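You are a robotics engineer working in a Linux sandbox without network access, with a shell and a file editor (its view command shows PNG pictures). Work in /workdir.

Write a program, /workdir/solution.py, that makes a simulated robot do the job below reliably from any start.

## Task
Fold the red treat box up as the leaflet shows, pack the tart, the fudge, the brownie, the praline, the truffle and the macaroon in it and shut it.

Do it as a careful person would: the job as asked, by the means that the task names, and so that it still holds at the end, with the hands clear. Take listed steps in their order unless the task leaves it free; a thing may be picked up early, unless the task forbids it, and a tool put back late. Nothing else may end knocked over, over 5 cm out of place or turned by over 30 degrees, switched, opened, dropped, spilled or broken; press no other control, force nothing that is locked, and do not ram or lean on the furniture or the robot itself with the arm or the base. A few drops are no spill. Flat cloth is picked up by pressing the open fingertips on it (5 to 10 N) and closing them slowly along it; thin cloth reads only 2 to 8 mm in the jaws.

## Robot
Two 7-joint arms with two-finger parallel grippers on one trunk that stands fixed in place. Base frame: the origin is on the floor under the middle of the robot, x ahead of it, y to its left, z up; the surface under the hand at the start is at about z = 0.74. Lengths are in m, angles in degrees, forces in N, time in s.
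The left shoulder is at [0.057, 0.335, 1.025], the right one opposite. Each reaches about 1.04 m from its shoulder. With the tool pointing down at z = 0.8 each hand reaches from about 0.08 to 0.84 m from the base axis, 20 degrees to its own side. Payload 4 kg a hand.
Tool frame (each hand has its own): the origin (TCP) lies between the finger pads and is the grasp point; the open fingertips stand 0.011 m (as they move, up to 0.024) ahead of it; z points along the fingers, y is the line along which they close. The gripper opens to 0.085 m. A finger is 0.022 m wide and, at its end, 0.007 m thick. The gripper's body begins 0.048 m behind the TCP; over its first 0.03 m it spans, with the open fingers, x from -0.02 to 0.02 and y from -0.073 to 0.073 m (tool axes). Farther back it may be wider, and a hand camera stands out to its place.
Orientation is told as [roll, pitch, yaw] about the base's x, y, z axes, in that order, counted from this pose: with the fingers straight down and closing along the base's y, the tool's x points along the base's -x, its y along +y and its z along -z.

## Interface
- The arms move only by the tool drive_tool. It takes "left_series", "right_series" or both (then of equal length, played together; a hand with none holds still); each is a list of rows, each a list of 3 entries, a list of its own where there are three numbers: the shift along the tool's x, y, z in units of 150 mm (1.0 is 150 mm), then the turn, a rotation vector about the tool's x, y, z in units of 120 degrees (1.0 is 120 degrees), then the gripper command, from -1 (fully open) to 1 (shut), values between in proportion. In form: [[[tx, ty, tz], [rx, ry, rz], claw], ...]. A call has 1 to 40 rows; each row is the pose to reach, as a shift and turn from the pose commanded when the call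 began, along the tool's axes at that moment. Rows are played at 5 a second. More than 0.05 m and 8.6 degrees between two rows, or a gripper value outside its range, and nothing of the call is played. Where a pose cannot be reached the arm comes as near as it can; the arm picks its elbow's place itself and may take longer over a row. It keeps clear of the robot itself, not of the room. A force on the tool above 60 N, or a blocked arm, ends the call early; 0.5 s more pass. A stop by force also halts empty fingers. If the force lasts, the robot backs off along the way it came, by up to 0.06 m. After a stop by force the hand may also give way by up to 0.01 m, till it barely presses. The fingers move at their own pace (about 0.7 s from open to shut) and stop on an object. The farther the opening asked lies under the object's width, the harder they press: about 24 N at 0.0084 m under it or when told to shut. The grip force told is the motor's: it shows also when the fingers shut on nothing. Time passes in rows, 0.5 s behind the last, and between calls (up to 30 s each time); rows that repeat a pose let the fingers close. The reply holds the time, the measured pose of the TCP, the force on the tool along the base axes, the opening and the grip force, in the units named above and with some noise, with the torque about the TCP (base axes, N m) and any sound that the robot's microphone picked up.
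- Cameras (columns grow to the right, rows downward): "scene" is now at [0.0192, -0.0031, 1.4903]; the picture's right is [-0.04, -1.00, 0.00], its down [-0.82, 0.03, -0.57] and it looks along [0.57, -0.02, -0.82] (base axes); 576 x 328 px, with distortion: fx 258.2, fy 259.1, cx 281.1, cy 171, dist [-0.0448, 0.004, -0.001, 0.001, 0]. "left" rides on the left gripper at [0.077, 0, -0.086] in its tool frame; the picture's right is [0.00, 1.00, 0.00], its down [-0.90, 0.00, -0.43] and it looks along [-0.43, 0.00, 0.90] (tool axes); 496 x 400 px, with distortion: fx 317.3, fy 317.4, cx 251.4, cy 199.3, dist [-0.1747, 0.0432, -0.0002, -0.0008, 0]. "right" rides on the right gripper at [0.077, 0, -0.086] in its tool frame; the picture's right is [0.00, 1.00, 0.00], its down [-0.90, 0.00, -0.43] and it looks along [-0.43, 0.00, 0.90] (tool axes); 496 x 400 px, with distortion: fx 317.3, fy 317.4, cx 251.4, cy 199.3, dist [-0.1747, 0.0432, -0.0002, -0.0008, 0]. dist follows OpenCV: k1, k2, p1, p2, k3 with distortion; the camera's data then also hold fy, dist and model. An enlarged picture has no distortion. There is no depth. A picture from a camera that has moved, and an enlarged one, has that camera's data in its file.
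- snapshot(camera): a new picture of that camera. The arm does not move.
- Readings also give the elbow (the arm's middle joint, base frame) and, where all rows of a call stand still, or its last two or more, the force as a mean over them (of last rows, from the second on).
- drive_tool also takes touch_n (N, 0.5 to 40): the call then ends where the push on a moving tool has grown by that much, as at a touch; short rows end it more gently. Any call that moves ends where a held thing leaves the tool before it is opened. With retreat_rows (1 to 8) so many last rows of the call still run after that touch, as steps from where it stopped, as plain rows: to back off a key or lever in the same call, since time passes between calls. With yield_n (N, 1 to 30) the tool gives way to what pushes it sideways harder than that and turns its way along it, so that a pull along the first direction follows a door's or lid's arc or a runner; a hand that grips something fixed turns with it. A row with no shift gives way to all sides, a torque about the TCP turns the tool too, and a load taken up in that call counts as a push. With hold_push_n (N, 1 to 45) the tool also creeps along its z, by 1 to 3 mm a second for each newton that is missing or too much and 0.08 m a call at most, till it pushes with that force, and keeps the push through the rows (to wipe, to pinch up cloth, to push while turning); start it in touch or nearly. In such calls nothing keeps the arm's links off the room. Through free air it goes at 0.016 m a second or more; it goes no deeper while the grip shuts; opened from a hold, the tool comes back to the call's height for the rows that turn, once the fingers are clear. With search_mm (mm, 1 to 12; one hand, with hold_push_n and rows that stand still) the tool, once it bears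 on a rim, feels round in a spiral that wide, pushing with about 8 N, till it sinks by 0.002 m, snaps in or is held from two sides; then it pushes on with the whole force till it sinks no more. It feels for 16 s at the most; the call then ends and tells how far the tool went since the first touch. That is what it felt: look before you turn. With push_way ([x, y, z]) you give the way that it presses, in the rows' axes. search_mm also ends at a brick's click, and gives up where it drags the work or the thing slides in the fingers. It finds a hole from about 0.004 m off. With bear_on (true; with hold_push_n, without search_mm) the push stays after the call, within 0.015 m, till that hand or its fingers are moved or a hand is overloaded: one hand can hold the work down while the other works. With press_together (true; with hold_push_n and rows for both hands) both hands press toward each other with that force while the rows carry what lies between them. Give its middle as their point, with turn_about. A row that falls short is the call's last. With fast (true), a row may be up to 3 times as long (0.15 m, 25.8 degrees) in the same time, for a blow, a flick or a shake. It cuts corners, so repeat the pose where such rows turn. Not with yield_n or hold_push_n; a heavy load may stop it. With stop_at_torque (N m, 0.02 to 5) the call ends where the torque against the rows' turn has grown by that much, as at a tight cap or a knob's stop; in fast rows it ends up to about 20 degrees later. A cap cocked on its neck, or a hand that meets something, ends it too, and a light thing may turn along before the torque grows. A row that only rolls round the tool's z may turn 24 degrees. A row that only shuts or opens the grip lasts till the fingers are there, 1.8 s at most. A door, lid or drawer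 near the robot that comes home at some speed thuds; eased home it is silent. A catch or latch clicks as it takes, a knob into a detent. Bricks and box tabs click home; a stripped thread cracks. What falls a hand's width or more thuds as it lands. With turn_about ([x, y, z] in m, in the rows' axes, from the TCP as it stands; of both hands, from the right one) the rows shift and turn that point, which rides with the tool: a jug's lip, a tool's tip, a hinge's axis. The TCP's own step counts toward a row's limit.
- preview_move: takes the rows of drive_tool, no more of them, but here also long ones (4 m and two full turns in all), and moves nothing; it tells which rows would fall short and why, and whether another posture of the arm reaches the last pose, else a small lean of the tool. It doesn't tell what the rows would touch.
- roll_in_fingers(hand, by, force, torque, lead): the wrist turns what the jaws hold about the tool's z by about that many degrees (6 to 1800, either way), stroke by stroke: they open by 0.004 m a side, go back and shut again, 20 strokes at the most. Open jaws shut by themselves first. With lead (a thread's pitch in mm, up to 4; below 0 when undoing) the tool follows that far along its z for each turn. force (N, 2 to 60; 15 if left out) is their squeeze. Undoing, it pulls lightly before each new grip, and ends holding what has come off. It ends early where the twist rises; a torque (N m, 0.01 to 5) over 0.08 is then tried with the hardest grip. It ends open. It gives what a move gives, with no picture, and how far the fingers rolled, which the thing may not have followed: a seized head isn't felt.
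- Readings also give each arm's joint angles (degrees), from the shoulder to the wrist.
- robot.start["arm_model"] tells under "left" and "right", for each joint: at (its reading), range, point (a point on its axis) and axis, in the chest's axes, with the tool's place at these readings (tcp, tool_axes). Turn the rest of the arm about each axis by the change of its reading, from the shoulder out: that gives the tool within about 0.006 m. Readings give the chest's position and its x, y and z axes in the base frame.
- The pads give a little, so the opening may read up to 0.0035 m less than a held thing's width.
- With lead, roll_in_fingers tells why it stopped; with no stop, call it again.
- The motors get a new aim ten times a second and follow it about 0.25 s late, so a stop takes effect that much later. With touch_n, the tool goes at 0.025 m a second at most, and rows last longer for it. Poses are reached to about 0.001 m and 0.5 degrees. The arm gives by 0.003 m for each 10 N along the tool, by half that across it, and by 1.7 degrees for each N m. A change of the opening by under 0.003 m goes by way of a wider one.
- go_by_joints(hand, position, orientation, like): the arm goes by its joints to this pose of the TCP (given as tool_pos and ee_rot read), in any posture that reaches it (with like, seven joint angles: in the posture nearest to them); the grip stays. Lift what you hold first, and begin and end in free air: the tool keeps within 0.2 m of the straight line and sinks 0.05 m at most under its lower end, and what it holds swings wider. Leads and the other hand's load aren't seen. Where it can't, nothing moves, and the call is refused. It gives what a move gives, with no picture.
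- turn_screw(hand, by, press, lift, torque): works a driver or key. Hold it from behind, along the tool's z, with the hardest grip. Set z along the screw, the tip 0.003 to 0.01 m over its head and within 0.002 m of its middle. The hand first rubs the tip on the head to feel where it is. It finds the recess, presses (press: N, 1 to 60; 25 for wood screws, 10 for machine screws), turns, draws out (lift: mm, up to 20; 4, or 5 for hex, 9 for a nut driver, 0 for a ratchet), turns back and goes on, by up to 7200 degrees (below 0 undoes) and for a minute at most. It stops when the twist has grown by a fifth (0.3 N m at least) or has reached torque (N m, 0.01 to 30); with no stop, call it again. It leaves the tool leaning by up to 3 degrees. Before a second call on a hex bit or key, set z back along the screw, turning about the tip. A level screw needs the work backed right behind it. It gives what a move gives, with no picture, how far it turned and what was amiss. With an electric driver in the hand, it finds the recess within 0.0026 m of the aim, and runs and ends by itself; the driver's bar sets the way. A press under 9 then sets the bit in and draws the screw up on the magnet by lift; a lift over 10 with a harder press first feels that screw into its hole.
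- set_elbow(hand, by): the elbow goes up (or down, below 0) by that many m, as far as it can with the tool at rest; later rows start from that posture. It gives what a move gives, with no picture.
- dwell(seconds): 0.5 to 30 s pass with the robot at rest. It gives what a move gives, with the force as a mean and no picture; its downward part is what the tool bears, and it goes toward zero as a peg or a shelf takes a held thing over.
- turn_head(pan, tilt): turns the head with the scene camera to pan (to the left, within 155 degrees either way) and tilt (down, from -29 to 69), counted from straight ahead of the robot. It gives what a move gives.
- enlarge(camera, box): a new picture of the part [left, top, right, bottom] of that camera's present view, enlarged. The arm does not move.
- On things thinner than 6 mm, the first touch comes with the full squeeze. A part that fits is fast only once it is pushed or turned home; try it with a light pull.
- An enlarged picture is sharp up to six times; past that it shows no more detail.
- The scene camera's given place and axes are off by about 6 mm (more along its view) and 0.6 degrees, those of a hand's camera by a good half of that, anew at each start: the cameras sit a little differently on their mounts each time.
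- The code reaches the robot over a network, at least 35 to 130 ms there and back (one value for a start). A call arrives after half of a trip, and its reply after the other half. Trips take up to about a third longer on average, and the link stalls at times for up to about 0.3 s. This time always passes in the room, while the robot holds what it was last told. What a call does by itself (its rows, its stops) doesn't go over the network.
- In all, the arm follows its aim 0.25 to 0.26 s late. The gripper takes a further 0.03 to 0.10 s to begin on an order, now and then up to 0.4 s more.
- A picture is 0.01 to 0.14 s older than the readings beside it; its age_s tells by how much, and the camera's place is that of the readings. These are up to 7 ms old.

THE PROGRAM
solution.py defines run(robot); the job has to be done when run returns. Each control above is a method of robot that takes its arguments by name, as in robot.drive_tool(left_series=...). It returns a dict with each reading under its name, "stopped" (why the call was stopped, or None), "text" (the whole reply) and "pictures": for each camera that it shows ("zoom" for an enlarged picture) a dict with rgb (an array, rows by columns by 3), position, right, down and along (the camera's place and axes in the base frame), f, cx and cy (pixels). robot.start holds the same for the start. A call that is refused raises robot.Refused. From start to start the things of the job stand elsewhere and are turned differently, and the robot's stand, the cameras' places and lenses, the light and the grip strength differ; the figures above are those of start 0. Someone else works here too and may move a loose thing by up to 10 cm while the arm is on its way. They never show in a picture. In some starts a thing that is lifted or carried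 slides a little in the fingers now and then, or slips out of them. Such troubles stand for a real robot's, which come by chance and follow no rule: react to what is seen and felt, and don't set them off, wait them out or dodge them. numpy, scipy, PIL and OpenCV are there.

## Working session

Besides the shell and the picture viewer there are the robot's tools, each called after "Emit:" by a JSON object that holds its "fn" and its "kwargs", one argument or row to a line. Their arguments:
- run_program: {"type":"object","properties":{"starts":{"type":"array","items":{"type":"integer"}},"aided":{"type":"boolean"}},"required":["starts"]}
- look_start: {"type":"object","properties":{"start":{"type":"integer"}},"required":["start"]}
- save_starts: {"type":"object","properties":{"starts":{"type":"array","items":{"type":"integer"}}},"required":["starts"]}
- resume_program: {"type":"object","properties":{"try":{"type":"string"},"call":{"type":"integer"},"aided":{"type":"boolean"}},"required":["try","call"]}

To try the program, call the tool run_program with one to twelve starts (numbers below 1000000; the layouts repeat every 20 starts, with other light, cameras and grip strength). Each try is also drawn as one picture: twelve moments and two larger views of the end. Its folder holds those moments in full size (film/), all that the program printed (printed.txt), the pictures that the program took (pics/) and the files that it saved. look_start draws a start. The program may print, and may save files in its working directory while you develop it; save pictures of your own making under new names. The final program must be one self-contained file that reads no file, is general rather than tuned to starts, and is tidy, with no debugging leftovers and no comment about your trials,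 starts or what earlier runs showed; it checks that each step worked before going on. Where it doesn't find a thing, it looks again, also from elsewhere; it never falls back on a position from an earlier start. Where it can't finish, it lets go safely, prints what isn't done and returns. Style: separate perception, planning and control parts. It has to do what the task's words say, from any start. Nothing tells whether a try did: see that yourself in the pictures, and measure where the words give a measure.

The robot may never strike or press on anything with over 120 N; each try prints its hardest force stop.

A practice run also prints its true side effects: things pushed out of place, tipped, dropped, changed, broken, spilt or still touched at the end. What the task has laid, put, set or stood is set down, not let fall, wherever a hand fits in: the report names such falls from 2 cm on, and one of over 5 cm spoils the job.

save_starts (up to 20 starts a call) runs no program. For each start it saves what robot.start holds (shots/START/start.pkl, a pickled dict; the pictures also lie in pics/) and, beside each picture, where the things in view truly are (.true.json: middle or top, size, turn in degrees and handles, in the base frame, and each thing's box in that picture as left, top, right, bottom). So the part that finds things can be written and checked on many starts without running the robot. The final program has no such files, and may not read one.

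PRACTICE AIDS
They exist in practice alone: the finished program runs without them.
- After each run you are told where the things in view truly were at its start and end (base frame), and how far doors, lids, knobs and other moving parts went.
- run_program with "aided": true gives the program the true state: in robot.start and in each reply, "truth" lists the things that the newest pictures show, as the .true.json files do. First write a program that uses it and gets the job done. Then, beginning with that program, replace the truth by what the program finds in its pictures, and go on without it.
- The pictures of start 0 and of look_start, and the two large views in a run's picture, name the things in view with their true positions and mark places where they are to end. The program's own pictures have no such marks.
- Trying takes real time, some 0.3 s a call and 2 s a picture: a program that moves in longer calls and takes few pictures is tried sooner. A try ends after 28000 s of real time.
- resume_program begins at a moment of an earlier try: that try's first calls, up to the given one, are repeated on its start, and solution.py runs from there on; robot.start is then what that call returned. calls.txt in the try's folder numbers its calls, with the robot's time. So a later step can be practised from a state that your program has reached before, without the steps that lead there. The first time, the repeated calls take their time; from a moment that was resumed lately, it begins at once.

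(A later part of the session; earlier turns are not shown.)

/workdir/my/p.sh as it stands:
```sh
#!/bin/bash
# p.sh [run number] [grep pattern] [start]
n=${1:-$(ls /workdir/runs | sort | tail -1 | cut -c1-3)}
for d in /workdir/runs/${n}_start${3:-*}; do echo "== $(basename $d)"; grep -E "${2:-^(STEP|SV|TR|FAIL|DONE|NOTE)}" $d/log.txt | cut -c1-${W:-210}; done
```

Emit:
{"fn": "run_program", "kwargs": {
  "starts": [35,55,54,59,7,8,60,61,62,63,64,65],
  "aided": true
}}

```text
start 35: the program ran to its end; ended at 598 s after 356 calls; force stops 0; side effects: none; picture: runs/062_start35/film.png
truly, at the start (base frame, m): red treat box middle [0.467, -0.317, 0.741], turned 177.0 degrees; tart middle [0.311, 0.116, 0.749], turned 49.0 degrees; red treat box inside top [0.467, -0.319, 0.743], turned 177.0 degrees; fudge middle [0.425, -0.021, 0.749], turned -168.0 degrees; brownie middle [0.334, 0.256, 0.749], turned 165.0 degrees; praline middle [0.446, 0.192, 0.748], turned 165.0 degrees; truffle middle [0.655, 0.101, 0.753], turned 14.0 degrees; macaroon middle [0.64, 0.003, 0.752], turned -23.0 degrees; red treat box front wall middle [0.473, -0.193, 0.741], turned to -0.0 degrees (shut 90.0, open 0.0); red treat box wall top middle [0.475, -0.162, 0.741], turned to -0.0 degrees (shut 90.0, open 0.0); red treat box inner wall middle [0.476, -0.132, 0.741], turned to -0.0 degrees (shut 90.0, open 0.0); red treat box left front ear middle [0.592, -0.201, 0.741], turned to -0.0 degrees (shut 90.0, open 0.0); red treat box left side middle [0.587, -0.323, 0.741], turned to 0.0 degrees (shut 90.0, open 0.0); box leaflet middle [0.714, -0.35, 0.873], turned -95.0 degrees; red treat box right front ear middle [0.354, -0.189, 0.741], turned to -0.0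 degrees (shut 90.0, open 0.0); red treat box right side middle [0.348, -0.312, 0.741], turned to 0.0 degrees (shut 90.0, open 0.0)
truly, at the end (base frame, m): red treat box middle [0.385, -0.204, 0.741], turned 180.0 degrees; tart middle [0.334, -0.181, 0.752], turned 50.0 degrees; red treat box inside top [0.385, -0.206, 0.743], turned 180.0 degrees; fudge middle [0.328, -0.24, 0.752], turned 180.0 degrees; brownie middle [0.385, -0.179, 0.752], turned -180.0 degrees; praline middle [0.439, -0.182, 0.751], turned 165.0 degrees; truffle middle [0.439, -0.24, 0.756], turned 14.0 degrees; macaroon middle [0.384, -0.24, 0.755], turned -23.0 degrees; red treat box back wall middle [0.385, -0.302, 0.769], turned to 87.6 degrees (shut 90.0, open 0.0); red treat box right back ear middle [0.322, -0.298, 0.769], turned to 89.5 degrees (shut 90.0, open 0.0); red treat box left back ear middle [0.447, -0.298, 0.769], turned to 89.5 degrees (shut 90.0, open 0.0); red treat box lid middle [0.385, -0.212, 0.798], turned to 91.4 degrees (shut 90.0, open 0.0); red treat box right lid wing middle [0.298, -0.207, 0.776], turned to 90.6 degrees (shut 90.0, open 0.0); red treat box right side middle [0.293, -0.204, 0.769], turned to 89.5 degrees (shut 90.0, open 0.0); red treat box left lid wing middle [0.472, -0.208, 0.776], turned to 90.6 degrees (shut 90.0, open 0.0)
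truly, parts that move: red treat box front wall turns from 90 (shut) to 0 (open) degrees: -0 at the start, -0 to 90.5 on the way, 89.5 at the end; red treat box wall top turns from 90 (shut) to 0 (open) degrees: -0 at the start, -0.2 to 96.8 on the way, 84.7 at the end; red treat box inner wall turns from 90 (shut) to 0 (open) degrees: -0 at the start, -0 to 109.6 on the way, 94.5 at the end; red treat box left front ear turns from 90 (shut) to 0 (open) degrees: -0 at the start, -69.7 to 160.3 on the way, 89.6 at the end; red treat box left side turns from 90 (shut) to 0 (open) degrees: 0 at the start, 0 to 158.5 on the way, 89.5 at the end; red treat box right front ear turns from 90 (shut) to 0 (open) degrees: -0 at the start, -64.7 to 162 on the way, 89.6 at the end; red treat box right side turns from 90 (shut) to 0 (open) degrees: 0 at the start, 0 to 157.3 on the way, 89.5 at the end; red treat box right lid wing turns from 90 (shut) to 0 (open) degrees: 0 at the start, 0 to 154.3 on the way, 90.6 at the end

start 55: the program ran to its end; ended at 638 s after 371 calls; force stops 0; side effects: none; picture: runs/062_start55/film.png
truly, at the start (base frame, m): red treat box middle [0.467, -0.317, 0.741], turned 177.0 degrees; tart middle [0.311, 0.116, 0.749], turned 49.0 degrees; red treat box inside top [0.467, -0.319, 0.743], turned 177.0 degrees; fudge middle [0.425, -0.021, 0.749], turned -168.0 degrees; brownie middle [0.334, 0.256, 0.749], turned 165.0 degrees; praline middle [0.446, 0.192, 0.748], turned 165.0 degrees; truffle middle [0.655, 0.101, 0.753], turned 14.0 degrees; macaroon middle [0.64, 0.003, 0.752], turned -23.0 degrees; red treat box front wall middle [0.473, -0.193, 0.741], turned to -0.0 degrees (shut 90.0, open 0.0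); red treat box wall top middle [0.475, -0.162, 0.741], turned to -0.0 degrees (shut 90.0, open 0.0); red treat box inner wall middle [0.476, -0.132, 0.741], turned to -0.0 degrees (shut 90.0, open 0.0); red treat box left front ear middle [0.592, -0.201, 0.741], turned to -0.0 degrees (shut 90.0, open 0.0); red treat box left side middle [0.587, -0.323, 0.741], turned to 0.0 degrees (shut 90.0, open 0.0); red treat box right front ear middle [0.354, -0.189, 0.741], turned to -0.0 degrees (shut 90.0, open 0.0); box leaflet middle [0.714, -0.35, 0.873], turned -95.0 degrees; red treat box right side middle [0.348, -0.312, 0.741], turned to 0.0 degrees (shut 90.0, open 0.0)
truly, at the end (base frame, m): red treat box middle [0.386, -0.203, 0.741], turned 180.0 degrees; tart middle [0.335, -0.182, 0.752], turned 50.0 degrees; red treat box inside top [0.386, -0.205, 0.743], turned 180.0 degrees; fudge middle [0.33, -0.24, 0.752], turned 180.0 degrees; brownie middle [0.388, -0.178, 0.752], turned 180.0 degrees; praline middle [0.439, -0.181, 0.751], turned 165.0 degrees; truffle middle [0.441, -0.242, 0.756], turned 18.0 degrees; macaroon middle [0.385, -0.238, 0.755], turned -25.0 degrees; red treat box back wall middle [0.385, -0.301, 0.769], turned to 87.6 degrees (shut 90.0, open 0.0); red treat box right back ear middle [0.323, -0.297, 0.769], turned to 89.5 degrees (shut 90.0, open 0.0); red treat box left back ear middle [0.448, -0.297, 0.769], turned to 89.5 degrees (shut 90.0, open 0.0); red treat box lid middle [0.386, -0.211, 0.798], turned to 91.5 degrees (shut 90.0, open 0.0); red treat box right lid wing middle [0.299, -0.206, 0.776], turned to 90.0 degrees (shut 90.0, open 0.0); red treat box right side middle [0.294, -0.203, 0.769], turned to 89.5 degrees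 (shut 90.0, open 0.0); red treat box left lid wing middle [0.473, -0.207, 0.776], turned to 90.3 degrees (shut 90.0, open 0.0)
truly, parts that move: red treat box front wall turns from 90 (shut) to 0 (open) degrees: -0 at the start, -0.1 to 90.5 on the way, 89.5 at the end; red treat box wall top turns from 90 (shut) to 0 (open) degrees: -0 at the start, -0.2 to 97 on the way, 82 at the end; red treat box inner wall turns from 90 (shut) to 0 (open) degrees: -0 at the start, -0 to 110.1 on the way, 97.2 at the end; red treat box left front ear turns from 90 (shut) to 0 (open) degrees: -0 at the start, -72.3 to 160 on the way, 89.6 at the end; red treat box left side turns from 90 (shut) to 0 (open) degrees: 0 at the start, 0 to 159.1 on the way, 89.9 at the end; red treat box right front ear turns from 90 (shut) to 0 (open) degrees: -0 at the start, -66 to 161.7 on the way, 89.6 at the end; red treat box right side turns from 90 (shut) to 0 (open) degrees: 0 at the start, 0 to 157.7 on the way, 89.5 at the end; red treat box right lid wing turns from 90 (shut) to 0 (open) degrees: 0 at the start, 0 to 153.4 on the way, 90 at the end

start 54: the program ran to its end; ended at 568 s after 340 calls; force stops 0; side effects: none; picture: runs/062_start54/film.png
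truly, at the start (base frame, m): red treat box middle [0.404, -0.222, 0.741], turned -171.0 degrees; tart middle [0.553, 0.09, 0.749], turned 165.0 degrees; red treat box inside top [0.404, -0.224, 0.743], turned -171.0 degrees; fudge middle [0.326, 0.269, 0.749], turned 20.0 degrees; brownie middle [0.441, 0.135, 0.749], turned -101.0 degrees; praline middle [0.315, 0.196, 0.748], turned 144.0 degrees; truffle middle [0.564, 0.168, 0.753], turned 66.0 degrees; macaroon middle [0.35, 0.069, 0.752], turned 36.0 degrees; red treat box left side middle [0.521, -0.204, 0.741], turned to 0.0 degrees (shut 90.0, open 0.0); red treat box left back ear middle [0.54, -0.325, 0.741], turned to 0.0 degrees (shut 90.0, open 0.0); red treat box left front ear middle [0.502, -0.083, 0.741], turned to -0.0 degrees (shut 90.0, open 0.0); red treat box back wall middle [0.423, -0.345, 0.741], turned to -0.0 degrees (shut 90.0, open 0.0); red treat box front wall middle [0.385, -0.099, 0.741], turned to -0.0 degrees (shut 90.0, open 0.0); red treat box wall top middle [0.38, -0.069, 0.741], turned to -0.0 degrees (shut 90.0, open 0.0); red treat box inner wall middle [0.375, -0.039, 0.741], turned to -0.0 degrees (shut 90.0, open 0.0); red treat box right side middle [0.286, -0.24, 0.741], turned to 0.0 degrees (shut 90.0, open 0.0)
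truly, at the end (base frame, m): red treat box middle [0.437, -0.13, 0.741], turned -177.0 degrees; tart middle [0.382, -0.111, 0.752], turned 167.0 degrees; red treat box inside top [0.437, -0.132, 0.743], turned -177.0 degrees; fudge middle [0.387, -0.171, 0.752], turned 3.0 degrees; brownie middle [0.438, -0.106, 0.752], turned -88.0 degrees; praline middle [0.488, -0.103, 0.751], turned 147.0 degrees; truffle middle [0.492, -0.166, 0.756], turned 69.0 degrees; macaroon middle [0.433, -0.166, 0.755], turned 39.0 degrees; red treat box wall top middle [0.432, -0.037, 0.797], turned to 82.8 degrees (shut 90.0, open 0.0); red treat box right back ear middle [0.379, -0.227, 0.769], turned to 89.5 degrees (shut 90.0, open 0.0); red treat box front wall middle [0.432, -0.034, 0.769], turned to 89.5 degrees (shut 90.0, open 0.0); red treat box lid flap middle [0.432, -0.045, 0.777], turned to 88.3 degrees (shut 90.0, open 0.0); red treat box right front ear middle [0.37, -0.04, 0.769], turned to 89.6 degrees (shut 90.0, open 0.0); red treat box inner wall middle [0.432, -0.041, 0.77], turned to 96.4 degrees (shut 90.0, open 0.0); red treat box back wall middle [0.442, -0.228, 0.769], turned to 87.6 degrees (shut 90.0, open 0.0); red treat box left front ear middle [0.494, -0.034, 0.769], turned to 89.6 degrees (shut 90.0, open 0.0)
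truly, parts that move: red treat box left side turns from 90 (shut) to 0 (open) degrees: 0 at the start, 0 to 159 on the way, 89.9 at the end; red treat box left back ear turns from 90 (shut) to 0 (open) degrees: 0 at the start, -70.7 to 164.6 on the way, 89.5 at the end; red treat box left front ear turns from 90 (shut) to 0 (open) degrees: -0 at the start, -70.8 to 162.3 on the way, 89.6 at the end; red treat box back wall turns from 90 (shut) to 0 (open) degrees: -0 at the start, -0.1 to 90.5 on the way, 87.6 at the end; red treat box front wall turns from 90 (shut) to 0 (open) degrees: -0 at the start, -0 to 90.5 on the way, 89.5 at the end; red treat box wall top turns from 90 (shut) to 0 (open) degrees: -0 at the start, -0.2 to 97 on the way, 82.8 at the end; red treat box inner wall turns from 90 (shut) to 0 (open) degrees: -0 at the start, -0 to 109.6 on the way, 96.4 at the end; red treat box right side turns from 90 (shut) to 0 (open) degrees: 0 at the start, 0 to 158.5 on the way, 89.5 at the end

start 59: the program ran to its end; ended at 564 s after 348 calls; force stops 0; side effects: none; picture: runs/062_start59/film.png
truly, at the start (base frame, m): red treat box middle [0.45, -0.196, 0.741], turned -175.0 degrees; tart middle [0.289, 0.074, 0.749], turned 139.0 degrees; red treat box inside top [0.45, -0.198, 0.743], turned -175.0 degrees; fudge middle [0.551, 0.22, 0.749], turned -76.0 degrees; brownie middle [0.433, 0.107, 0.749], turned 61.0 degrees; praline middle [0.347, 0.179, 0.748], turned 87.0 degrees; truffle middle [0.259, 0.207, 0.753], turned -161.0 degrees; macaroon middle [0.377, 0.265, 0.752], turned -106.0 degrees; red treat box left front ear middle [0.557, -0.063, 0.741], turned to -0.0 degrees (shut 90.0, open 0.0);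 red treat box left side middle [0.568, -0.185, 0.741], turned to 0.0 degrees (shut 90.0, open 0.0); red treat box front wall middle [0.439, -0.072, 0.741], turned to -0.0 degrees (shut 90.0, open 0.0); red treat box wall top middle [0.436, -0.041, 0.741], turned to -0.0 degrees (shut 90.0, open 0.0); red treat box inner wall middle [0.433, -0.011, 0.741], turned to -0.0 degrees (shut 90.0, open 0.0); box leaflet middle [0.759, -0.26, 0.873], turned -95.0 degrees; red treat box left back ear middle [0.579, -0.307, 0.741], turned to 0.0 degrees (shut 90.0, open 0.0); red treat box back wall middle [0.461, -0.32, 0.741], turned to -0.0 degrees (shut 90.0, open 0.0)
truly, at the end (base frame, m): red treat box middle [0.43, -0.149, 0.741], turned -179.0 degrees; tart middle [0.377, -0.127, 0.752], turned 139.0 degrees; red treat box inside top [0.43, -0.15, 0.743], turned -179.0 degrees; fudge middle [0.379, -0.187, 0.752], turned 1.0 degrees; brownie middle [0.43, -0.122, 0.752], turned 91.0 degrees; praline middle [0.484, -0.125, 0.751], turned 87.0 degrees; truffle middle [0.485, -0.183, 0.756], turned -160.0 degrees; macaroon middle [0.429, -0.185, 0.755], turned -106.0 degrees; red treat box right back ear middle [0.368, -0.243, 0.769], turned to 89.5 degrees (shut 90.0, open 0.0); red treat box back wall middle [0.431, -0.246, 0.769], turned to 87.6 degrees (shut 90.0, open 0.0); red treat box wall top middle [0.429, -0.055, 0.797], turned to 81.1 degrees (shut 90.0, open 0.0); red treat box left back ear middle [0.493, -0.241, 0.769], turned to 89.5 degrees (shut 90.0, open 0.0); red treat box front wall middle [0.429, -0.052, 0.769], turned to 89.6 degrees (shut 90.0, open 0.0); red treat box right front ear middle [0.366, -0.056, 0.769], turned to 89.6 degrees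 (shut 90.0, open 0.0); red treat box lid flap middle [0.429, -0.064, 0.777], turned to 88.4 degrees (shut 90.0, open 0.0); red treat box inner wall middle [0.429, -0.059, 0.77], turned to 98.1 degrees (shut 90.0, open 0.0)
truly, parts that move: red treat box left front ear turns from 90 (shut) to 0 (open) degrees: -0 at the start, -69.7 to 163.1 on the way, 89.6 at the end; red treat box left side turns from 90 (shut) to 0 (open) degrees: 0 at the start, 0 to 158.6 on the way, 89.5 at the end; red treat box front wall turns from 90 (shut) to 0 (open) degrees: -0 at the start, -0 to 90.5 on the way, 89.6 at the end; red treat box wall top turns from 90 (shut) to 0 (open) degrees: -0 at the start, -0.2 to 97 on the way, 81.1 at the end; red treat box inner wall turns from 90 (shut) to 0 (open) degrees: -0 at the start, -0 to 109.2 on the way, 98.1 at the end; red treat box left back ear turns from 90 (shut) to 0 (open) degrees: 0 at the start, -69.6 to 163 on the way, 89.5 at the end; red treat box back wall turns from 90 (shut) to 0 (open) degrees: -0 at the start, -0.2 to 90.4 on the way, 87.6 at the end; red treat box right lid wing turns from 90 (shut) to 0 (open) degrees: 0 at the start, 0 to 153.9 on the way, 90.3 at the end

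start 7: the program ran to its end; ended at 561 s after 338 calls; force stops 0; side effects: none; picture: runs/062_start7/film.png
truly, at the start (base frame, m): red treat box middle [0.392, -0.073, 0.741], turned 172.0 degrees; tart middle [0.493, 0.206, 0.749], turned 84.0 degrees; red treat box inside top [0.392, -0.075, 0.743], turned 172.0 degrees; fudge middle [0.359, 0.362, 0.749], turned -80.0 degrees; brownie middle [0.243, 0.082, 0.749], turned 68.0 degrees; praline middle [0.385, 0.229, 0.748], turned 122.0 degrees; truffle middle [0.584, 0.225, 0.753], turned 52.0 degrees; macaroon middle [0.283, 0.174, 0.752], turned -164.0 degrees; red treat box left side middle [0.51, -0.089, 0.741], turned to 0.0 degrees (shut 90.0, open 0.0); red treat box left front ear middle [0.526, 0.033, 0.741], turned to -0.0 degrees (shut 90.0, open 0.0); red treat box front wall middle [0.409, 0.05, 0.741], turned to -0.0 degrees (shut 90.0, open 0.0); red treat box wall top middle [0.413, 0.081, 0.741], turned to -0.0 degrees (shut 90.0, open 0.0); red treat box left back ear middle [0.494, -0.21, 0.741], turned to 0.0 degrees (shut 90.0, open 0.0); box leaflet middle [0.711, -0.097, 0.873], turned -86.0 degrees; red treat box back wall middle [0.376, -0.196, 0.741], turned to -0.0 degrees (shut 90.0, open 0.0); red treat box inner wall middle [0.417, 0.111, 0.741], turned to -0.0 degrees (shut 90.0, open 0.0)
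truly, at the end (base frame, m): red treat box middle [0.393, -0.162, 0.741], turned -178.0 degrees; tart middle [0.34, -0.141, 0.752], turned 85.0 degrees; red treat box inside top [0.393, -0.164, 0.743], turned -178.0 degrees; fudge middle [0.343, -0.204, 0.752], turned 2.0 degrees; brownie middle [0.392, -0.135, 0.752], turned 92.0 degrees; praline middle [0.448, -0.138, 0.751], turned 124.0 degrees; truffle middle [0.449, -0.2, 0.756], turned 53.0 degrees; macaroon middle [0.395, -0.197, 0.755], turned -162.0 degrees; red treat box back wall middle [0.396, -0.26, 0.769], turned to 87.6 degrees (shut 90.0, open 0.0); red treat box right back ear middle [0.334, -0.258, 0.769], turned to 89.5 degrees (shut 90.0, open 0.0); red treat box left back ear middle [0.458, -0.254, 0.769], turned to 89.5 degrees (shut 90.0, open 0.0); red treat box wall top middle [0.39, -0.069, 0.797], turned to 80.4 degrees (shut 90.0, open 0.0); red treat box front wall middle [0.39, -0.065, 0.769], turned to 89.6 degrees (shut 90.0, open 0.0); red treat box left front ear middle [0.452, -0.067, 0.769], turned to 89.6 degrees (shut 90.0, open 0.0); red treat box lid flap middle [0.39, -0.077, 0.777], turned to 88.5 degrees (shut 90.0, open 0.0); red treat box inner wall middle [0.39, -0.073, 0.771], turned to 98.8 degrees (shut 90.0, open 0.0)
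truly, parts that move: red treat box left side turns from 90 (shut) to 0 (open) degrees: 0 at the start, 0 to 159.2 on the way, 89.5 at the end; red treat box left front ear turns from 90 (shut) to 0 (open) degrees: -0 at the start, -71.7 to 164.5 on the way, 89.6 at the end; red treat box front wall turns from 90 (shut) to 0 (open) degrees: -0 at the start, -0 to 90.5 on the way, 89.6 at the end; red treat box wall top turns from 90 (shut) to 0 (open) degrees: -0 at the start, -0.4 to 96.3 on the way, 80.4 at the end; red treat box left back ear turns from 90 (shut) to 0 (open) degrees: 0 at the start, -71.6 to 158.3 on the way, 89.5 at the end; red treat box back wall turns from 90 (shut) to 0 (open) degrees: -0 at the start, -0.3 to 90.4 on the way, 87.6 at the end; red treat box inner wall turns from 90 (shut) to 0 (open) degrees: -0 at the start, -0 to 110.2 on the way, 98.8 at the end; red treat box lid flap turns from 90 (shut) to 0 (open) degrees: 0 at the start, 0 to 142.7 on the way, 88.5 at the end

start 8: the program ran to its end; ended at 556 s after 339 calls; force stops 0; side effects: none; picture: runs/062_start8/film.png
truly, at the start (base frame, m): red treat box middle [0.524, -0.184, 0.741], turned -174.0 degrees; tart middle [0.533, 0.26, 0.749], turned -105.0 degrees; red treat box inside top [0.525, -0.186, 0.743], turned -174.0 degrees; fudge middle [0.635, 0.168, 0.749], turned -112.0 degrees; brownie middle [0.495, 0.184, 0.749], turned -86.0 degrees; praline middle [0.745, 0.172, 0.748], turned -171.0 degrees; truffle middle [0.654, 0.067, 0.753], turned -13.0 degrees; macaroon middle [0.711, 0.276, 0.752], turned 21.0 degrees; red treat box right side middle [0.406, -0.197, 0.741], turned to 0.0 degrees (shut 90.0, open 0.0); red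 treat box back wall middle [0.538, -0.308, 0.741], turned to -0.0 degrees (shut 90.0, open 0.0); red treat box front wall middle [0.511, -0.06, 0.741], turned to -0.0 degrees (shut 90.0, open 0.0); red treat box left side middle [0.643, -0.171, 0.741], turned to 0.0 degrees (shut 90.0, open 0.0); red treat box right back ear middle [0.42, -0.319, 0.741], turned to 0.0 degrees (shut 90.0, open 0.0); red treat box right front ear middle [0.393, -0.075, 0.741], turned to -0.0 degrees (shut 90.0, open 0.0); red treat box wall top middle [0.508, -0.03, 0.741], turned to -0.0 degrees (shut 90.0, open 0.0); red treat box left back ear middle [0.656, -0.293, 0.741], turned to 0.0 degrees (shut 90.0, open 0.0)
truly, at the end (base frame, m): red treat box middle [0.517, -0.071, 0.741], turned -179.0 degrees; tart middle [0.466, -0.05, 0.752], turned -113.0 degrees; red treat box inside top [0.517, -0.073, 0.743], turned -179.0 degrees; fudge middle [0.468, -0.109, 0.752], turned -178.0 degrees; brownie middle [0.516, -0.048, 0.752], turned -89.0 degrees; praline middle [0.57, -0.046, 0.751], turned -171.0 degrees; truffle middle [0.573, -0.106, 0.756], turned -12.0 degrees; macaroon middle [0.514, -0.104, 0.755], turned 23.0 degrees; red treat box wall top middle [0.515, 0.022, 0.797], turned to 79.0 degrees (shut 90.0, open 0.0); red treat box right front ear middle [0.452, 0.021, 0.769], turned to 89.6 degrees (shut 90.0, open 0.0); red treat box front wall middle [0.514, 0.026, 0.769], turned to 89.6 degrees (shut 90.0, open 0.0); red treat box lid flap middle [0.515, 0.014, 0.778], turned to 88.5 degrees (shut 90.0, open 0.0); red treat box inner wall middle [0.515, 0.019, 0.771], turned to 100.2 degrees (shut 90.0, open 0.0); red treat box left front ear middle [0.577, 0.024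, 0.769], turned to 89.6 degrees (shut 90.0, open 0.0); red treat box right lid wing middle [0.43, -0.077, 0.777], turned to 90.1 degrees (shut 90.0, open 0.0); red treat box right side middle [0.425, -0.074, 0.769], turned to 89.5 degrees (shut 90.0, open 0.0)
truly, parts that move: red treat box right side turns from 90 (shut) to 0 (open) degrees: 0 at the start, 0 to 158.9 on the way, 89.5 at the end; red treat box back wall turns from 90 (shut) to 0 (open) degrees: -0 at the start, -0.1 to 90.4 on the way, 87.6 at the end; red treat box front wall turns from 90 (shut) to 0 (open) degrees: -0 at the start, -0 to 90.5 on the way, 89.6 at the end; red treat box left side turns from 90 (shut) to 0 (open) degrees: 0 at the start, 0 to 159 on the way, 89.5 at the end; red treat box right back ear turns from 90 (shut) to 0 (open) degrees: 0 at the start, -70.4 to 161.2 on the way, 89.5 at the end; red treat box right front ear turns from 90 (shut) to 0 (open) degrees: -0 at the start, -70.5 to 162.4 on the way, 89.6 at the end; red treat box wall top turns from 90 (shut) to 0 (open) degrees: -0 at the start, -0.2 to 81.1 on the way, 79 at the end; red treat box left back ear turns from 90 (shut) to 0 (open) degrees: 0 at the start, -71.9 to 165.4 on the way, 89.5 at the end

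start 60: the program ran to its end; ended at 634 s after 396 calls; force stops 0; side effects: none; picture: runs/062_start60/film.png
truly, at the start (base frame, m): red treat box middle [0.538, -0.167, 0.741], turned 148.0 degrees; tart middle [0.471, 0.069, 0.749], turned 100.0 degrees; red treat box inside top [0.537, -0.168, 0.743], turned 148.0 degrees; fudge middle [0.694, 0.139, 0.749], turned 10.0 degrees; brownie middle [0.454, 0.295, 0.749], turned 28.0 degrees; praline middle [0.533, 0.162, 0.748], turned 84.0 degrees; truffle middle [0.615, 0.271, 0.753], turned 146.0 degrees; macaroon middle [0.462, 0.179, 0.752], turned 62.0 degrees; red treat box right side middle [0.436, -0.105, 0.741], turned to 0.0 degrees (shut 90.0, open 0.0); red treat box right back ear middle [0.373, -0.209, 0.741], turned to 0.0 degrees (shut 90.0, open 0.0); red treat box right front ear middle [0.501, 0.0, 0.741], turned to -0.0 degrees (shut 90.0, open 0.0); red treat box back wall middle [0.473, -0.273, 0.741], turned to -0.0 degrees (shut 90.0, open 0.0); red treat box front wall middle [0.603, -0.061, 0.741], turned to -0.0 degrees (shut 90.0, open 0.0); red treat box wall top middle [0.619, -0.035, 0.741], turned to -0.0 degrees (shut 90.0, open 0.0); red treat box inner wall middle [0.635, -0.009, 0.741], turned to -0.0 degrees (shut 90.0, open 0.0); red treat box left side middle [0.64, -0.229, 0.741], turned to -0.0 degrees (shut 90.0, open 0.0)
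truly, at the end (base frame, m): red treat box middle [0.527, -0.099, 0.741], turned 179.0 degrees; tart middle [0.475, -0.073, 0.752], turned 99.0 degrees; red treat box inside top [0.527, -0.101, 0.743], turned 179.0 degrees; fudge middle [0.475, -0.136, 0.752], turned -1.0 degrees; brownie middle [0.529, -0.076, 0.752], turned -1.0 degrees; praline middle [0.581, -0.078, 0.751], turned 82.0 degrees; truffle middle [0.58, -0.136, 0.756], turned 146.0 degrees; macaroon middle [0.526, -0.135, 0.755], turned 61.0 degrees; red treat box wall top middle [0.528, -0.005, 0.797], turned to 79.6 degrees (shut 90.0, open 0.0); red treat box right front ear middle [0.466, -0.005, 0.769], turned to 89.6 degrees (shut 90.0, open 0.0); red treat box front wall middle [0.528, -0.002, 0.769], turned to 89.6 degrees (shut 90.0, open 0.0); red treat box lid flap middle [0.528, -0.014, 0.777], turned to 88.3 degrees (shut 90.0, open 0.0); red treat box inner wall middle [0.528, -0.009, 0.771], turned to 99.5 degrees (shut 90.0, open 0.0); red treat box left front ear middle [0.59, -0.006, 0.769], turned to 89.6 degrees (shut 90.0, open 0.0)
truly, parts that move: red treat box right side turns from 90 (shut) to 0 (open) degrees: 0 at the start, 0 to 158.9 on the way, 89.5 at the end; red treat box right back ear turns from 90 (shut) to 0 (open) degrees: 0 at the start, -70.2 to 158.3 on the way, 89.5 at the end; red treat box right front ear turns from 90 (shut) to 0 (open) degrees: -0 at the start, -70.3 to 163.2 on the way, 89.6 at the end; red treat box back wall turns from 90 (shut) to 0 (open) degrees: -0 at the start, -0.4 to 90.5 on the way, 87.6 at the end; red treat box front wall turns from 90 (shut) to 0 (open) degrees: -0 at the start, -0 to 90.6 on the way, 89.6 at the end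; red treat box wall top turns from 90 (shut) to 0 (open) degrees: -0 at the start, -0.6 to 81.8 on the way, 79.6 at the end; red treat box inner wall turns from 90 (shut) to 0 (open) degrees: -0 at the start, -0 to 126.9 on the way, 99.5 at the end; red treat box left side turns from 90 (shut) to 0 (open) degrees: -0 at the start, -0 to 158.6 on the way, 89.5 at the end

start 61: the program ran to its end; ended at 618 s after 384 calls; force stops 0; side effects: none; picture: runs/062_start61/film.png
truly, at the start (base frame, m): red treat box middle [0.593, -0.315, 0.741], turned 134.0 degrees; tart middle [0.579, -0.024, 0.749], turned -151.0 degrees; red treat box inside top [0.592, -0.316, 0.743], turned 134.0 degrees; fudge middle [0.484, -0.03, 0.749], turned -93.0 degrees; brownie middle [0.601, 0.083, 0.749], turned -140.0 degrees; praline middle [0.525, 0.28, 0.748], turned 69.0 degrees; truffle middle [0.72, 0.012, 0.753], turned 141.0 degrees; macaroon middle [0.687, 0.158, 0.752], turned -67.0 degrees; red treat box right side middle [0.51, -0.229, 0.741], turned to 0.0 degrees (shut 90.0, open 0.0); red treat box right back ear middle [0.422, -0.314, 0.741], turned to 0.0 degrees (shut 90.0, open 0.0); red treat box right front ear middle [0.599, -0.144, 0.741], turned to 0.0 degrees (shut 90.0, open 0.0); red treat box back wall middle [0.504, -0.401, 0.741], turned to -0.0 degrees (shut 90.0, open 0.0); red treat box front wall middle [0.683, -0.228, 0.741], turned to -0.0 degrees (shut 90.0, open 0.0); red treat box wall top middle [0.705, -0.207, 0.741], turned to -0.0 degrees (shut 90.0, open 0.0); red treat box inner wall middle [0.727, -0.186, 0.741], turned to 0.0 degrees (shut 90.0, open 0.0); red treat box right lid wing middle [0.34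, -0.408, 0.741], turned to 0.0 degrees (shut 90.0, open 0.0)
truly, at the end (base frame, m): red treat box middle [0.582, -0.199, 0.741], turned -180.0 degrees; tart middle [0.533, -0.177, 0.752], turned -152.0 degrees; red treat box inside top [0.582, -0.2, 0.743], turned -180.0 degrees; fudge middle [0.533, -0.238, 0.752], turned 180.0 degrees; brownie middle [0.583, -0.173, 0.752], turned -180.0 degrees; praline middle [0.637, -0.177, 0.751], turned 68.0 degrees; truffle middle [0.627, -0.234, 0.756], turned 141.0 degrees; macaroon middle [0.581, -0.235, 0.755], turned -67.0 degrees; red treat box right back ear middle [0.52, -0.293, 0.769], turned to 89.5 degrees (shut 90.0, open 0.0); red treat box back wall middle [0.583, -0.297, 0.769], turned to 87.6 degrees (shut 90.0, open 0.0)
truly, parts that move: red treat box right side turns from 90 (shut) to 0 (open) degrees: 0 at the start, 0 to 158.5 on the way, 89.5 at the end; red treat box right back ear turns from 90 (shut) to 0 (open) degrees: 0 at the start, -68.8 to 160.7 on the way, 89.5 at the end; red treat box right front ear turns from 90 (shut) to 0 (open) degrees: 0 at the start, -68.8 to 159.7 on the way, 89.6 at the end; red treat box back wall turns from 90 (shut) to 0 (open) degrees: -0 at the start, -0.7 to 90.5 on the way, 87.6 at the end; red treat box front wall turns from 90 (shut) to 0 (open) degrees: -0 at the start, -0 to 90.5 on the way, 89.5 at the end; red treat box wall top turns from 90 (shut) to 0 (open) degrees: -0 at the start, -0.5 to 97 on the way, 81.7 at the end; red treat box inner wall turns from 90 (shut) to 0 (open) degrees: 0 at the start, 0 to 108.7 on the way, 97.5 at the end; red treat box right lid wing turns from 90 (shut) to 0 (open) degrees: 0 at the start, 0 to 152.2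 on the way, 89.2 at the end

start 62: the program ran to its end; ended at 580 s after 358 calls; force stops 0; side effects: none; picture: runs/062_start62/film.png
truly, at the start (base frame, m): red treat box middle [0.437, -0.171, 0.741], turned 160.0 degrees; tart middle [0.612, 0.185, 0.749], turned -154.0 degrees; red treat box inside top [0.437, -0.173, 0.743], turned 160.0 degrees; fudge middle [0.543, 0.307, 0.749], turned 85.0 degrees; brownie middle [0.453, 0.15, 0.749], turned -12.0 degrees; praline middle [0.466, 0.233, 0.748], turned 57.0 degrees; truffle middle [0.519, 0.098, 0.753], turned -57.0 degrees; macaroon middle [0.653, 0.094, 0.752], turned 38.0 degrees; red treat box front wall middle [0.48, -0.054, 0.741], turned to -0.0 degrees (shut 90.0, open 0.0); red treat box wall top middle [0.49, -0.025, 0.741], turned to -0.0 degrees (shut 90.0, open 0.0); red treat box right side middle [0.325, -0.131, 0.741], turned to 0.0 degrees (shut 90.0, open 0.0); red treat box right front ear middle [0.367, -0.016, 0.741], turned to -0.0 degrees (shut 90.0, open 0.0); red treat box inner wall middle [0.5, 0.003, 0.741], turned to -0.0 degrees (shut 90.0, open 0.0); red treat box left side middle [0.55, -0.212, 0.741], turned to 0.0 degrees (shut 90.0, open 0.0); red treat box left front ear middle [0.591, -0.096, 0.741], turned to -0.0 degrees (shut 90.0, open 0.0); red treat box back wall middle [0.395, -0.288, 0.741], turned to -0.0 degrees (shut 90.0, open 0.0)
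truly, at the end (base frame, m): red treat box middle [0.434, -0.142, 0.741], turned 180.0 degrees; tart middle [0.382, -0.118, 0.752], turned -156.0 degrees; red treat box inside top [0.434, -0.143, 0.743], turned 180.0 degrees; fudge middle [0.377, -0.176, 0.752], turned 0.0 degrees; brownie middle [0.434, -0.115, 0.752], turned -1.0 degrees; praline middle [0.488, -0.118, 0.751], turned 57.0 degrees; truffle middle [0.486, -0.177, 0.756], turned -57.0 degrees; macaroon middle [0.431, -0.176, 0.755], turned 38.0 degrees; red treat box right back ear middle [0.371, -0.235, 0.769], turned to 89.5 degrees (shut 90.0, open 0.0); red treat box wall top middle [0.434, -0.048, 0.797], turned to 77.8 degrees (shut 90.0, open 0.0); red treat box back wall middle [0.434, -0.239, 0.769], turned to 87.6 degrees (shut 90.0, open 0.0); red treat box front wall middle [0.434, -0.045, 0.769], turned to 89.6 degrees (shut 90.0, open 0.0); red treat box right front ear middle [0.372, -0.048, 0.769], turned to 89.6 degrees (shut 90.0, open 0.0); red treat box lid flap middle [0.434, -0.056, 0.777], turned to 88.4 degrees (shut 90.0, open 0.0); red treat box inner wall middle [0.434, -0.052, 0.771], turned to 101.3 degrees (shut 90.0, open 0.0); red treat box left back ear middle [0.496, -0.235, 0.769], turned to 89.5 degrees (shut 90.0, open 0.0)
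truly, parts that move: red treat box front wall turns from 90 (shut) to 0 (open) degrees: -0 at the start, -0 to 90.5 on the way, 89.6 at the end; red treat box wall top turns from 90 (shut) to 0 (open) degrees: -0 at the start, -0.4 to 80.2 on the way, 77.8 at the end; red treat box right side turns from 90 (shut) to 0 (open) degrees: 0 at the start, 0 to 158.5 on the way, 89.5 at the end; red treat box right front ear turns from 90 (shut) to 0 (open) degrees: -0 at the start, -69.3 to 160.2 on the way, 89.6 at the end; red treat box inner wall turns from 90 (shut) to 0 (open) degrees: -0 at the start, -0 to 120.7 on the way, 101.3 at the end; red treat box left side turns from 90 (shut) to 0 (open) degrees: 0 at the start, 0 to 159.2 on the way, 89.5 at the end; red treat box left front ear turns from 90 (shut) to 0 (open) degrees: -0 at the start, -72.4 to 161.5 on the way, 89.6 at the end; red treat box back wall turns from 90 (shut) to 0 (open) degrees: -0 at the start, -0.1 to 90.5 on the way, 87.6 at the end

start 63: the program ran to its end; ended at 584 s after 351 calls; force stops 0; side effects: none; picture: runs/062_start63/film.png
truly, at the start (base frame, m): red treat box middle [0.548, -0.241, 0.741], turned 155.0 degrees; tart middle [0.509, 0.318, 0.749], turned 100.0 degrees; red treat box inside top [0.548, -0.243, 0.743], turned 155.0 degrees; fudge middle [0.434, 0.185, 0.749], turned -109.0 degrees; brownie middle [0.426, 0.322, 0.749], turned 40.0 degrees; praline middle [0.623, 0.183, 0.748], turned 153.0 degrees; truffle middle [0.466, 0.045, 0.753], turned 161.0 degrees; macaroon middle [0.57, 0.085, 0.752], turned -174.0 degrees; red treat box right front ear middle [0.491, -0.08, 0.741], turned to -0.0 degrees (shut 90.0, open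 0.0); red treat box right side middle [0.44, -0.191, 0.741], turned to 0.0 degrees (shut 90.0, open 0.0); red treat box front wall middle [0.6, -0.128, 0.741], turned to -0.0 degrees (shut 90.0, open 0.0); red treat box wall top middle [0.613, -0.1, 0.741], turned to -0.0 degrees (shut 90.0, open 0.0); red treat box inner wall middle [0.626, -0.072, 0.741], turned to -0.0 degrees (shut 90.0, open 0.0); red treat box right back ear middle [0.389, -0.303, 0.741], turned to 0.0 degrees (shut 90.0, open 0.0); red treat box back wall middle [0.497, -0.354, 0.741], turned to -0.0 degrees (shut 90.0, open 0.0); red treat box left front ear middle [0.708, -0.179, 0.741], turned to -0.0 degrees (shut 90.0, open 0.0)
truly, at the end (base frame, m): red treat box middle [0.533, -0.112, 0.741], turned 178.0 degrees; tart middle [0.482, -0.089, 0.752], turned 101.0 degrees; red treat box inside top [0.533, -0.114, 0.743], turned 178.0 degrees; fudge middle [0.483, -0.152, 0.752], turned 178.0 degrees; brownie middle [0.534, -0.088, 0.752], turned -1.0 degrees; praline middle [0.587, -0.091, 0.751], turned 152.0 degrees; truffle middle [0.586, -0.149, 0.756], turned -175.0 degrees; macaroon middle [0.535, -0.148, 0.755], turned -176.0 degrees; red treat box right front ear middle [0.473, -0.017, 0.769], turned to 89.6 degrees (shut 90.0, open 0.0); red treat box wall top middle [0.536, -0.019, 0.797], turned to 77.7 degrees (shut 90.0, open 0.0); red treat box front wall middle [0.536, -0.016, 0.769], turned to 89.6 degrees (shut 90.0, open 0.0); red treat box lid flap middle [0.535, -0.027, 0.778], turned to 88.5 degrees (shut 90.0, open 0.0); red treat box inner wall middle [0.535, -0.023, 0.771], turned to 101.4 degrees (shut 90.0, open 0.0); red treat box right back ear middle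 [0.468, -0.204, 0.769], turned to 89.5 degrees (shut 90.0, open 0.0)
truly, parts that move: red treat box right front ear turns from 90 (shut) to 0 (open) degrees: -0 at the start, -68.9 to 161.3 on the way, 89.6 at the end; red treat box right side turns from 90 (shut) to 0 (open) degrees: 0 at the start, 0 to 158.4 on the way, 89.5 at the end; red treat box front wall turns from 90 (shut) to 0 (open) degrees: -0 at the start, -0 to 90.5 on the way, 89.6 at the end; red treat box wall top turns from 90 (shut) to 0 (open) degrees: -0 at the start, -0.2 to 81.4 on the way, 77.7 at the end; red treat box inner wall turns from 90 (shut) to 0 (open) degrees: -0 at the start, -0 to 129 on the way, 101.4 at the end; red treat box right back ear turns from 90 (shut) to 0 (open) degrees: 0 at the start, -68.9 to 162.1 on the way, 89.5 at the end; red treat box back wall turns from 90 (shut) to 0 (open) degrees: -0 at the start, -0.1 to 90.5 on the way, 87.6 at the end; red treat box left front ear turns from 90 (shut) to 0 (open) degrees: -0 at the start, -72.5 to 161.3 on the way, 89.6 at the end

start 64: the program ran to its end; ended at 589 s after 359 calls; force stops 0; side effects: none; picture: runs/062_start64/film.png
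truly, at the start (base frame, m): red treat box middle [0.538, -0.224, 0.741], turned 157.0 degrees; tart middle [0.503, 0.116, 0.749], turned 174.0 degrees; red treat box inside top [0.538, -0.225, 0.743], turned 157.0 degrees; fudge middle [0.469, 0.205, 0.749], turned -11.0 degrees; brownie middle [0.612, 0.123, 0.749], turned 81.0 degrees; praline middle [0.691, 0.164, 0.748], turned 125.0 degrees; truffle middle [0.542, 0.361, 0.753], turned -44.0 degrees; macaroon middle [0.714, 0.051, 0.752], turned -96.0 degrees; red treat box right side middle [0.429, -0.176, 0.741], turned to 0.0 degrees (shut 90.0, open 0.0); red treat box front wall middle [0.588, -0.11, 0.741], turned to -0.0 degrees (shut 90.0, open 0.0); red treat box right front ear middle [0.478, -0.064, 0.741], turned to -0.0 degrees (shut 90.0, open 0.0); red treat box wall top middle [0.6, -0.081, 0.741], turned to -0.0 degrees (shut 90.0, open 0.0); red treat box inner wall middle [0.612, -0.053, 0.741], turned to -0.0 degrees (shut 90.0, open 0.0); red treat box left side middle [0.648, -0.271, 0.741], turned to -0.0 degrees (shut 90.0, open 0.0); red treat box back wall middle [0.489, -0.338, 0.741], turned to -0.0 degrees (shut 90.0, open 0.0); red treat box right back ear middle [0.38, -0.289, 0.741], turned to 0.0 degrees (shut 90.0, open 0.0)
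truly, at the end (base frame, m): red treat box middle [0.538, -0.06, 0.741], turned 179.0 degrees; tart middle [0.487, -0.035, 0.752], turned 174.0 degrees; red treat box inside top [0.538, -0.061, 0.743], turned 179.0 degrees; fudge middle [0.484, -0.096, 0.752], turned -1.0 degrees; brownie middle [0.543, -0.035, 0.752], turned 89.0 degrees; praline middle [0.593, -0.04, 0.751], turned 126.0 degrees; truffle middle [0.594, -0.101, 0.756], turned -45.0 degrees; macaroon middle [0.538, -0.094, 0.755], turned -97.0 degrees; red treat box wall top middle [0.54, 0.034, 0.797], turned to 79.7 degrees (shut 90.0, open 0.0); red treat box front wall middle [0.54, 0.037, 0.769], turned to 89.6 degrees (shut 90.0, open 0.0); red treat box lid flap middle [0.54, 0.026, 0.777], turned to 88.4 degrees (shut 90.0, open 0.0); red treat box inner wall middle [0.54, 0.03, 0.771], turned to 99.4 degrees (shut 90.0, open 0.0); red treat box left front ear middle [0.602, 0.033, 0.769], turned to 89.6 degrees (shut 90.0, open 0.0); red treat box right lid wing middle [0.451, -0.061, 0.777], turned to 89.6 degrees (shut 90.0, open 0.0); red treat box right side middle [0.447, -0.058, 0.769], turned to 89.5 degrees (shut 90.0, open 0.0); red treat box lid middle [0.538, -0.067, 0.798], turned to 91.2 degrees (shut 90.0, open 0.0)
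truly, parts that move: red treat box right side turns from 90 (shut) to 0 (open) degrees: 0 at the start, 0 to 158.5 on the way, 89.5 at the end; red treat box front wall turns from 90 (shut) to 0 (open) degrees: -0 at the start, -0.3 to 90.6 on the way, 89.6 at the end; red treat box right front ear turns from 90 (shut) to 0 (open) degrees: -0 at the start, -69.4 to 158 on the way, 89.6 at the end; red treat box wall top turns from 90 (shut) to 0 (open) degrees: -0 at the start, -0.2 to 81.5 on the way, 79.7 at the end; red treat box inner wall turns from 90 (shut) to 0 (open) degrees: -0 at the start, -0 to 125.6 on the way, 99.4 at the end; red treat box left side turns from 90 (shut) to 0 (open) degrees: -0 at the start, -0 to 159.3 on the way, 89.5 at the end; red treat box back wall turns from 90 (shut) to 0 (open) degrees: -0 at the start, -0.1 to 90.5 on the way, 87.6 at the end; red treat box right back ear turns from 90 (shut) to 0 (open) degrees: 0 at the start, -69.3 to 159.8 on the way, 89.5 at the end

start 65: the program ran to its end; ended at 560 s after 348 calls; force stops 0; side effects: none; picture: runs/062_start65/film.png
truly, at the start (base frame, m): red treat box middle [0.502, -0.241, 0.741], turned 177.0 degrees; tart middle [0.335, 0.106, 0.749], turned 91.0 degrees; red treat box inside top [0.502, -0.243, 0.743], turned 177.0 degrees; fudge middle [0.632, 0.06, 0.749], turned -9.0 degrees; brownie middle [0.449, 0.076, 0.749], turned -116.0 degrees; praline middle [0.47, 0.18, 0.748], turned -170.0 degrees; truffle middle [0.37, 0.173, 0.753], turned -111.0 degrees; macaroon middle [0.557, 0.216, 0.752], turned -36.0 degrees; red treat box front wall middle [0.507, -0.117, 0.741], turned to -0.0 degrees (shut 90.0, open 0.0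); red treat box right side middle [0.383, -0.236, 0.741], turned to 0.0 degrees (shut 90.0, open 0.0); red treat box left side middle [0.621, -0.246, 0.741], turned to 0.0 degrees (shut 90.0, open 0.0); red treat box wall top middle [0.509, -0.086, 0.741], turned to -0.0 degrees (shut 90.0, open 0.0); red treat box back wall middle [0.496, -0.365, 0.741], turned to -0.0 degrees (shut 90.0, open 0.0); red treat box right front ear middle [0.388, -0.113, 0.741], turned to -0.0 degrees (shut 90.0, open 0.0); red treat box left front ear middle [0.626, -0.124, 0.741], turned to -0.0 degrees (shut 90.0, open 0.0); red treat box inner wall middle [0.51, -0.055, 0.741], turned to -0.0 degrees (shut 90.0, open 0.0)
truly, at the end (base frame, m): red treat box middle [0.487, -0.094, 0.741], turned 180.0 degrees; tart middle [0.436, -0.071, 0.752], turned 90.0 degrees; red treat box inside top [0.487, -0.096, 0.743], turned 180.0 degrees; fudge middle [0.438, -0.129, 0.752], turned -1.0 degrees; brownie middle [0.492, -0.067, 0.752], turned -90.0 degrees; praline middle [0.543, -0.072, 0.751], turned -171.0 degrees; truffle middle [0.539, -0.135, 0.756], turned -111.0 degrees; macaroon middle [0.486, -0.129, 0.755], turned -37.0 degrees; red treat box wall top middle [0.488, -0.001, 0.797], turned to 79.3 degrees (shut 90.0, open 0.0); red treat box right front ear middle [0.426, 0.0, 0.769], turned to 89.6 degrees (shut 90.0, open 0.0); red treat box front wall middle [0.488, 0.003, 0.769], turned to 89.6 degrees (shut 90.0, open 0.0); red treat box lid flap middle [0.488, -0.009, 0.777], turned to 88.4 degrees (shut 90.0, open 0.0); red treat box inner wall middle [0.488, -0.004, 0.771], turned to 99.8 degrees (shut 90.0, open 0.0); red treat box left front ear middle [0.55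, -0.001, 0.769], turned to 89.6 degrees (shut 90.0, open 0.0)
truly, parts that move: red treat box front wall turns from 90 (shut) to 0 (open) degrees: -0 at the start, -0 to 90.6 on the way, 89.6 at the end; red treat box right side turns from 90 (shut) to 0 (open) degrees: 0 at the start, 0 to 158.4 on the way, 89.5 at the end; red treat box left side turns from 90 (shut) to 0 (open) degrees: 0 at the start, 0 to 159.4 on the way, 89.5 at the end; red treat box wall top turns from 90 (shut) to 0 (open) degrees: -0 at the start, -0.2 to 82.2 on the way, 79.3 at the end; red treat box back wall turns from 90 (shut) to 0 (open) degrees: -0 at the start, -0.1 to 90.5 on the way, 87.6 at the end; red treat box right front ear turns from 90 (shut) to 0 (open) degrees: -0 at the start, -68.2 to 161.8 on the way, 89.6 at the end; red treat box left front ear turns from 90 (shut) to 0 (open) degrees: -0 at the start, -73.2 to 158.5 on the way, 89.6 at the end; red treat box inner wall turns from 90 (shut) to 0 (open) degrees: -0 at the start, -0 to 126.6 on the way, 99.8 at the end
```

```bash
cd /workdir; cp -r src my/src_062; my/p.sh 062 '^(FAIL|DONE|NOTE red)'; grep -l leant runs/062_*/* 2>/dev/null; grep -h -i "leant" runs/062_*/printed.txt runs/062_*/log.txt | head; ls runs/062_start35
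```

```text
== 062_start35
NOTE red beyond 0.0
DONE t598 at 385,-205,740 0.2
== 062_start54
NOTE red beyond 0.0
DONE t568 at 439,-132,740 2.9
== 062_start55
NOTE red beyond 0.0
DONE t637 at 387,-205,740 -0.2
== 062_start59
NOTE red beyond 0.0
DONE t564 at 431,-150,740 0.6
== 062_start60
FAIL try Failure("the inner wall's tabs do not click home") press_tabs_home:1604 <- fold_front:1632 J 80,57,34,97,31,14,-92 -26,51,-34,102,11,32,-6
NOTE red beyond 0.0
DONE t634 at 529,-101,740 -1.1
== 062_start61
NOTE red beyond 0.0
DONE t617 at 583,-201,740 0.3
== 062_start62
NOTE red beyond 0.0
DONE t580 at 435,-143,740 -0.1
== 062_start63
NOTE red beyond 0.0
DONE t584 at 534,-115,740 -1.5
== 062_start64
NOTE red beyond 0.0
DONE t588 at 539,-61,740 -0.9
== 062_start65
NOTE red beyond 0.0
DONE t560 at 488,-97,740 -0.4
== 062_start7
NOTE red beyond 0.0
DONE t561 at 394,-163,740 1.9
== 062_start8
NOTE red beyond 0.0
DONE t556 at 519,-72,740 1.5
calls.txt
film
film.png
log.txt
pics
printed.txt
solution.py
states.txt
sv01.pkl
sv02.pkl
sv03.pkl
sv04.pkl
sv05.pkl
sv06.pkl
sv07.pkl
sv08.pkl
sv09.pkl
sv10.pkl
sv11.pkl
sv12.pkl
sv13.pkl
sv14.pkl
sv15.pkl
sv16.pkl
sv17.pkl
sv18.pkl
sv19.pkl
sv20.pkl
sv21.pkl
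sv22.pkl
sv23.pkl
sv24.pkl
sv25.pkl
sv26.pkl
sv27.pkl
sv29.pkl
sv31.pkl
sv33.pkl
sv35.pkl
sv37.pkl
sv39.pkl
sv41.pkl
sv43.pkl
sv45.pkl
sv47.pkl
sv49.pkl
sv51.pkl
sv53.pkl
sv60.pkl
sv61.pkl
tr28.pkl
tr30.pkl
tr32.pkl
tr34.pkl
tr36.pkl
tr38.pkl
tr40.pkl
tr42.pkl
tr44.pkl
tr46.pkl
tr48.pkl
tr50.pkl
tr52.pkl
tr54.pkl
tr55.pkl
tr56.pkl
tr57.pkl
tr58.pkl
tr59.pkl
```

```bash
cd /workdir; for s in 35 55 54 59 7 8 60 61 62 63 64 65; do echo -n "$s: picks $(grep -c 'NOTE pick' runs/062_start$s/log.txt) left: $(grep -c 'held thing left' runs/062_start$s/log.txt) "; grep -o 'heard[^|]*' runs/062_start$s/log.txt | sort | uniq -c | tr '\n' ';' | cut -c1-200; echo; done
```

```text
35: picks 6 left: 3       1 heard: click, click;

55: picks 6 left: 3       1 heard: click, click;

54: picks 6 left: 2       1 heard: click, click;

59: picks 6 left: 2       1 heard: click, click;

7: picks 6 left: 4       1 heard: click, click;

8: picks 6 left: 4       1 heard: click, click;

60: picks 6 left: 6       1 heard: click, click;

61: picks 6 left: 2       1 heard: click, click;

62: picks 6 left: 4       1 heard: click, click;

63: picks 6 left: 3       1 heard: click, click;

64: picks 6 left: 2       1 heard: click, click;

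65: picks 6 left: 3       1 heard: click, click;
```

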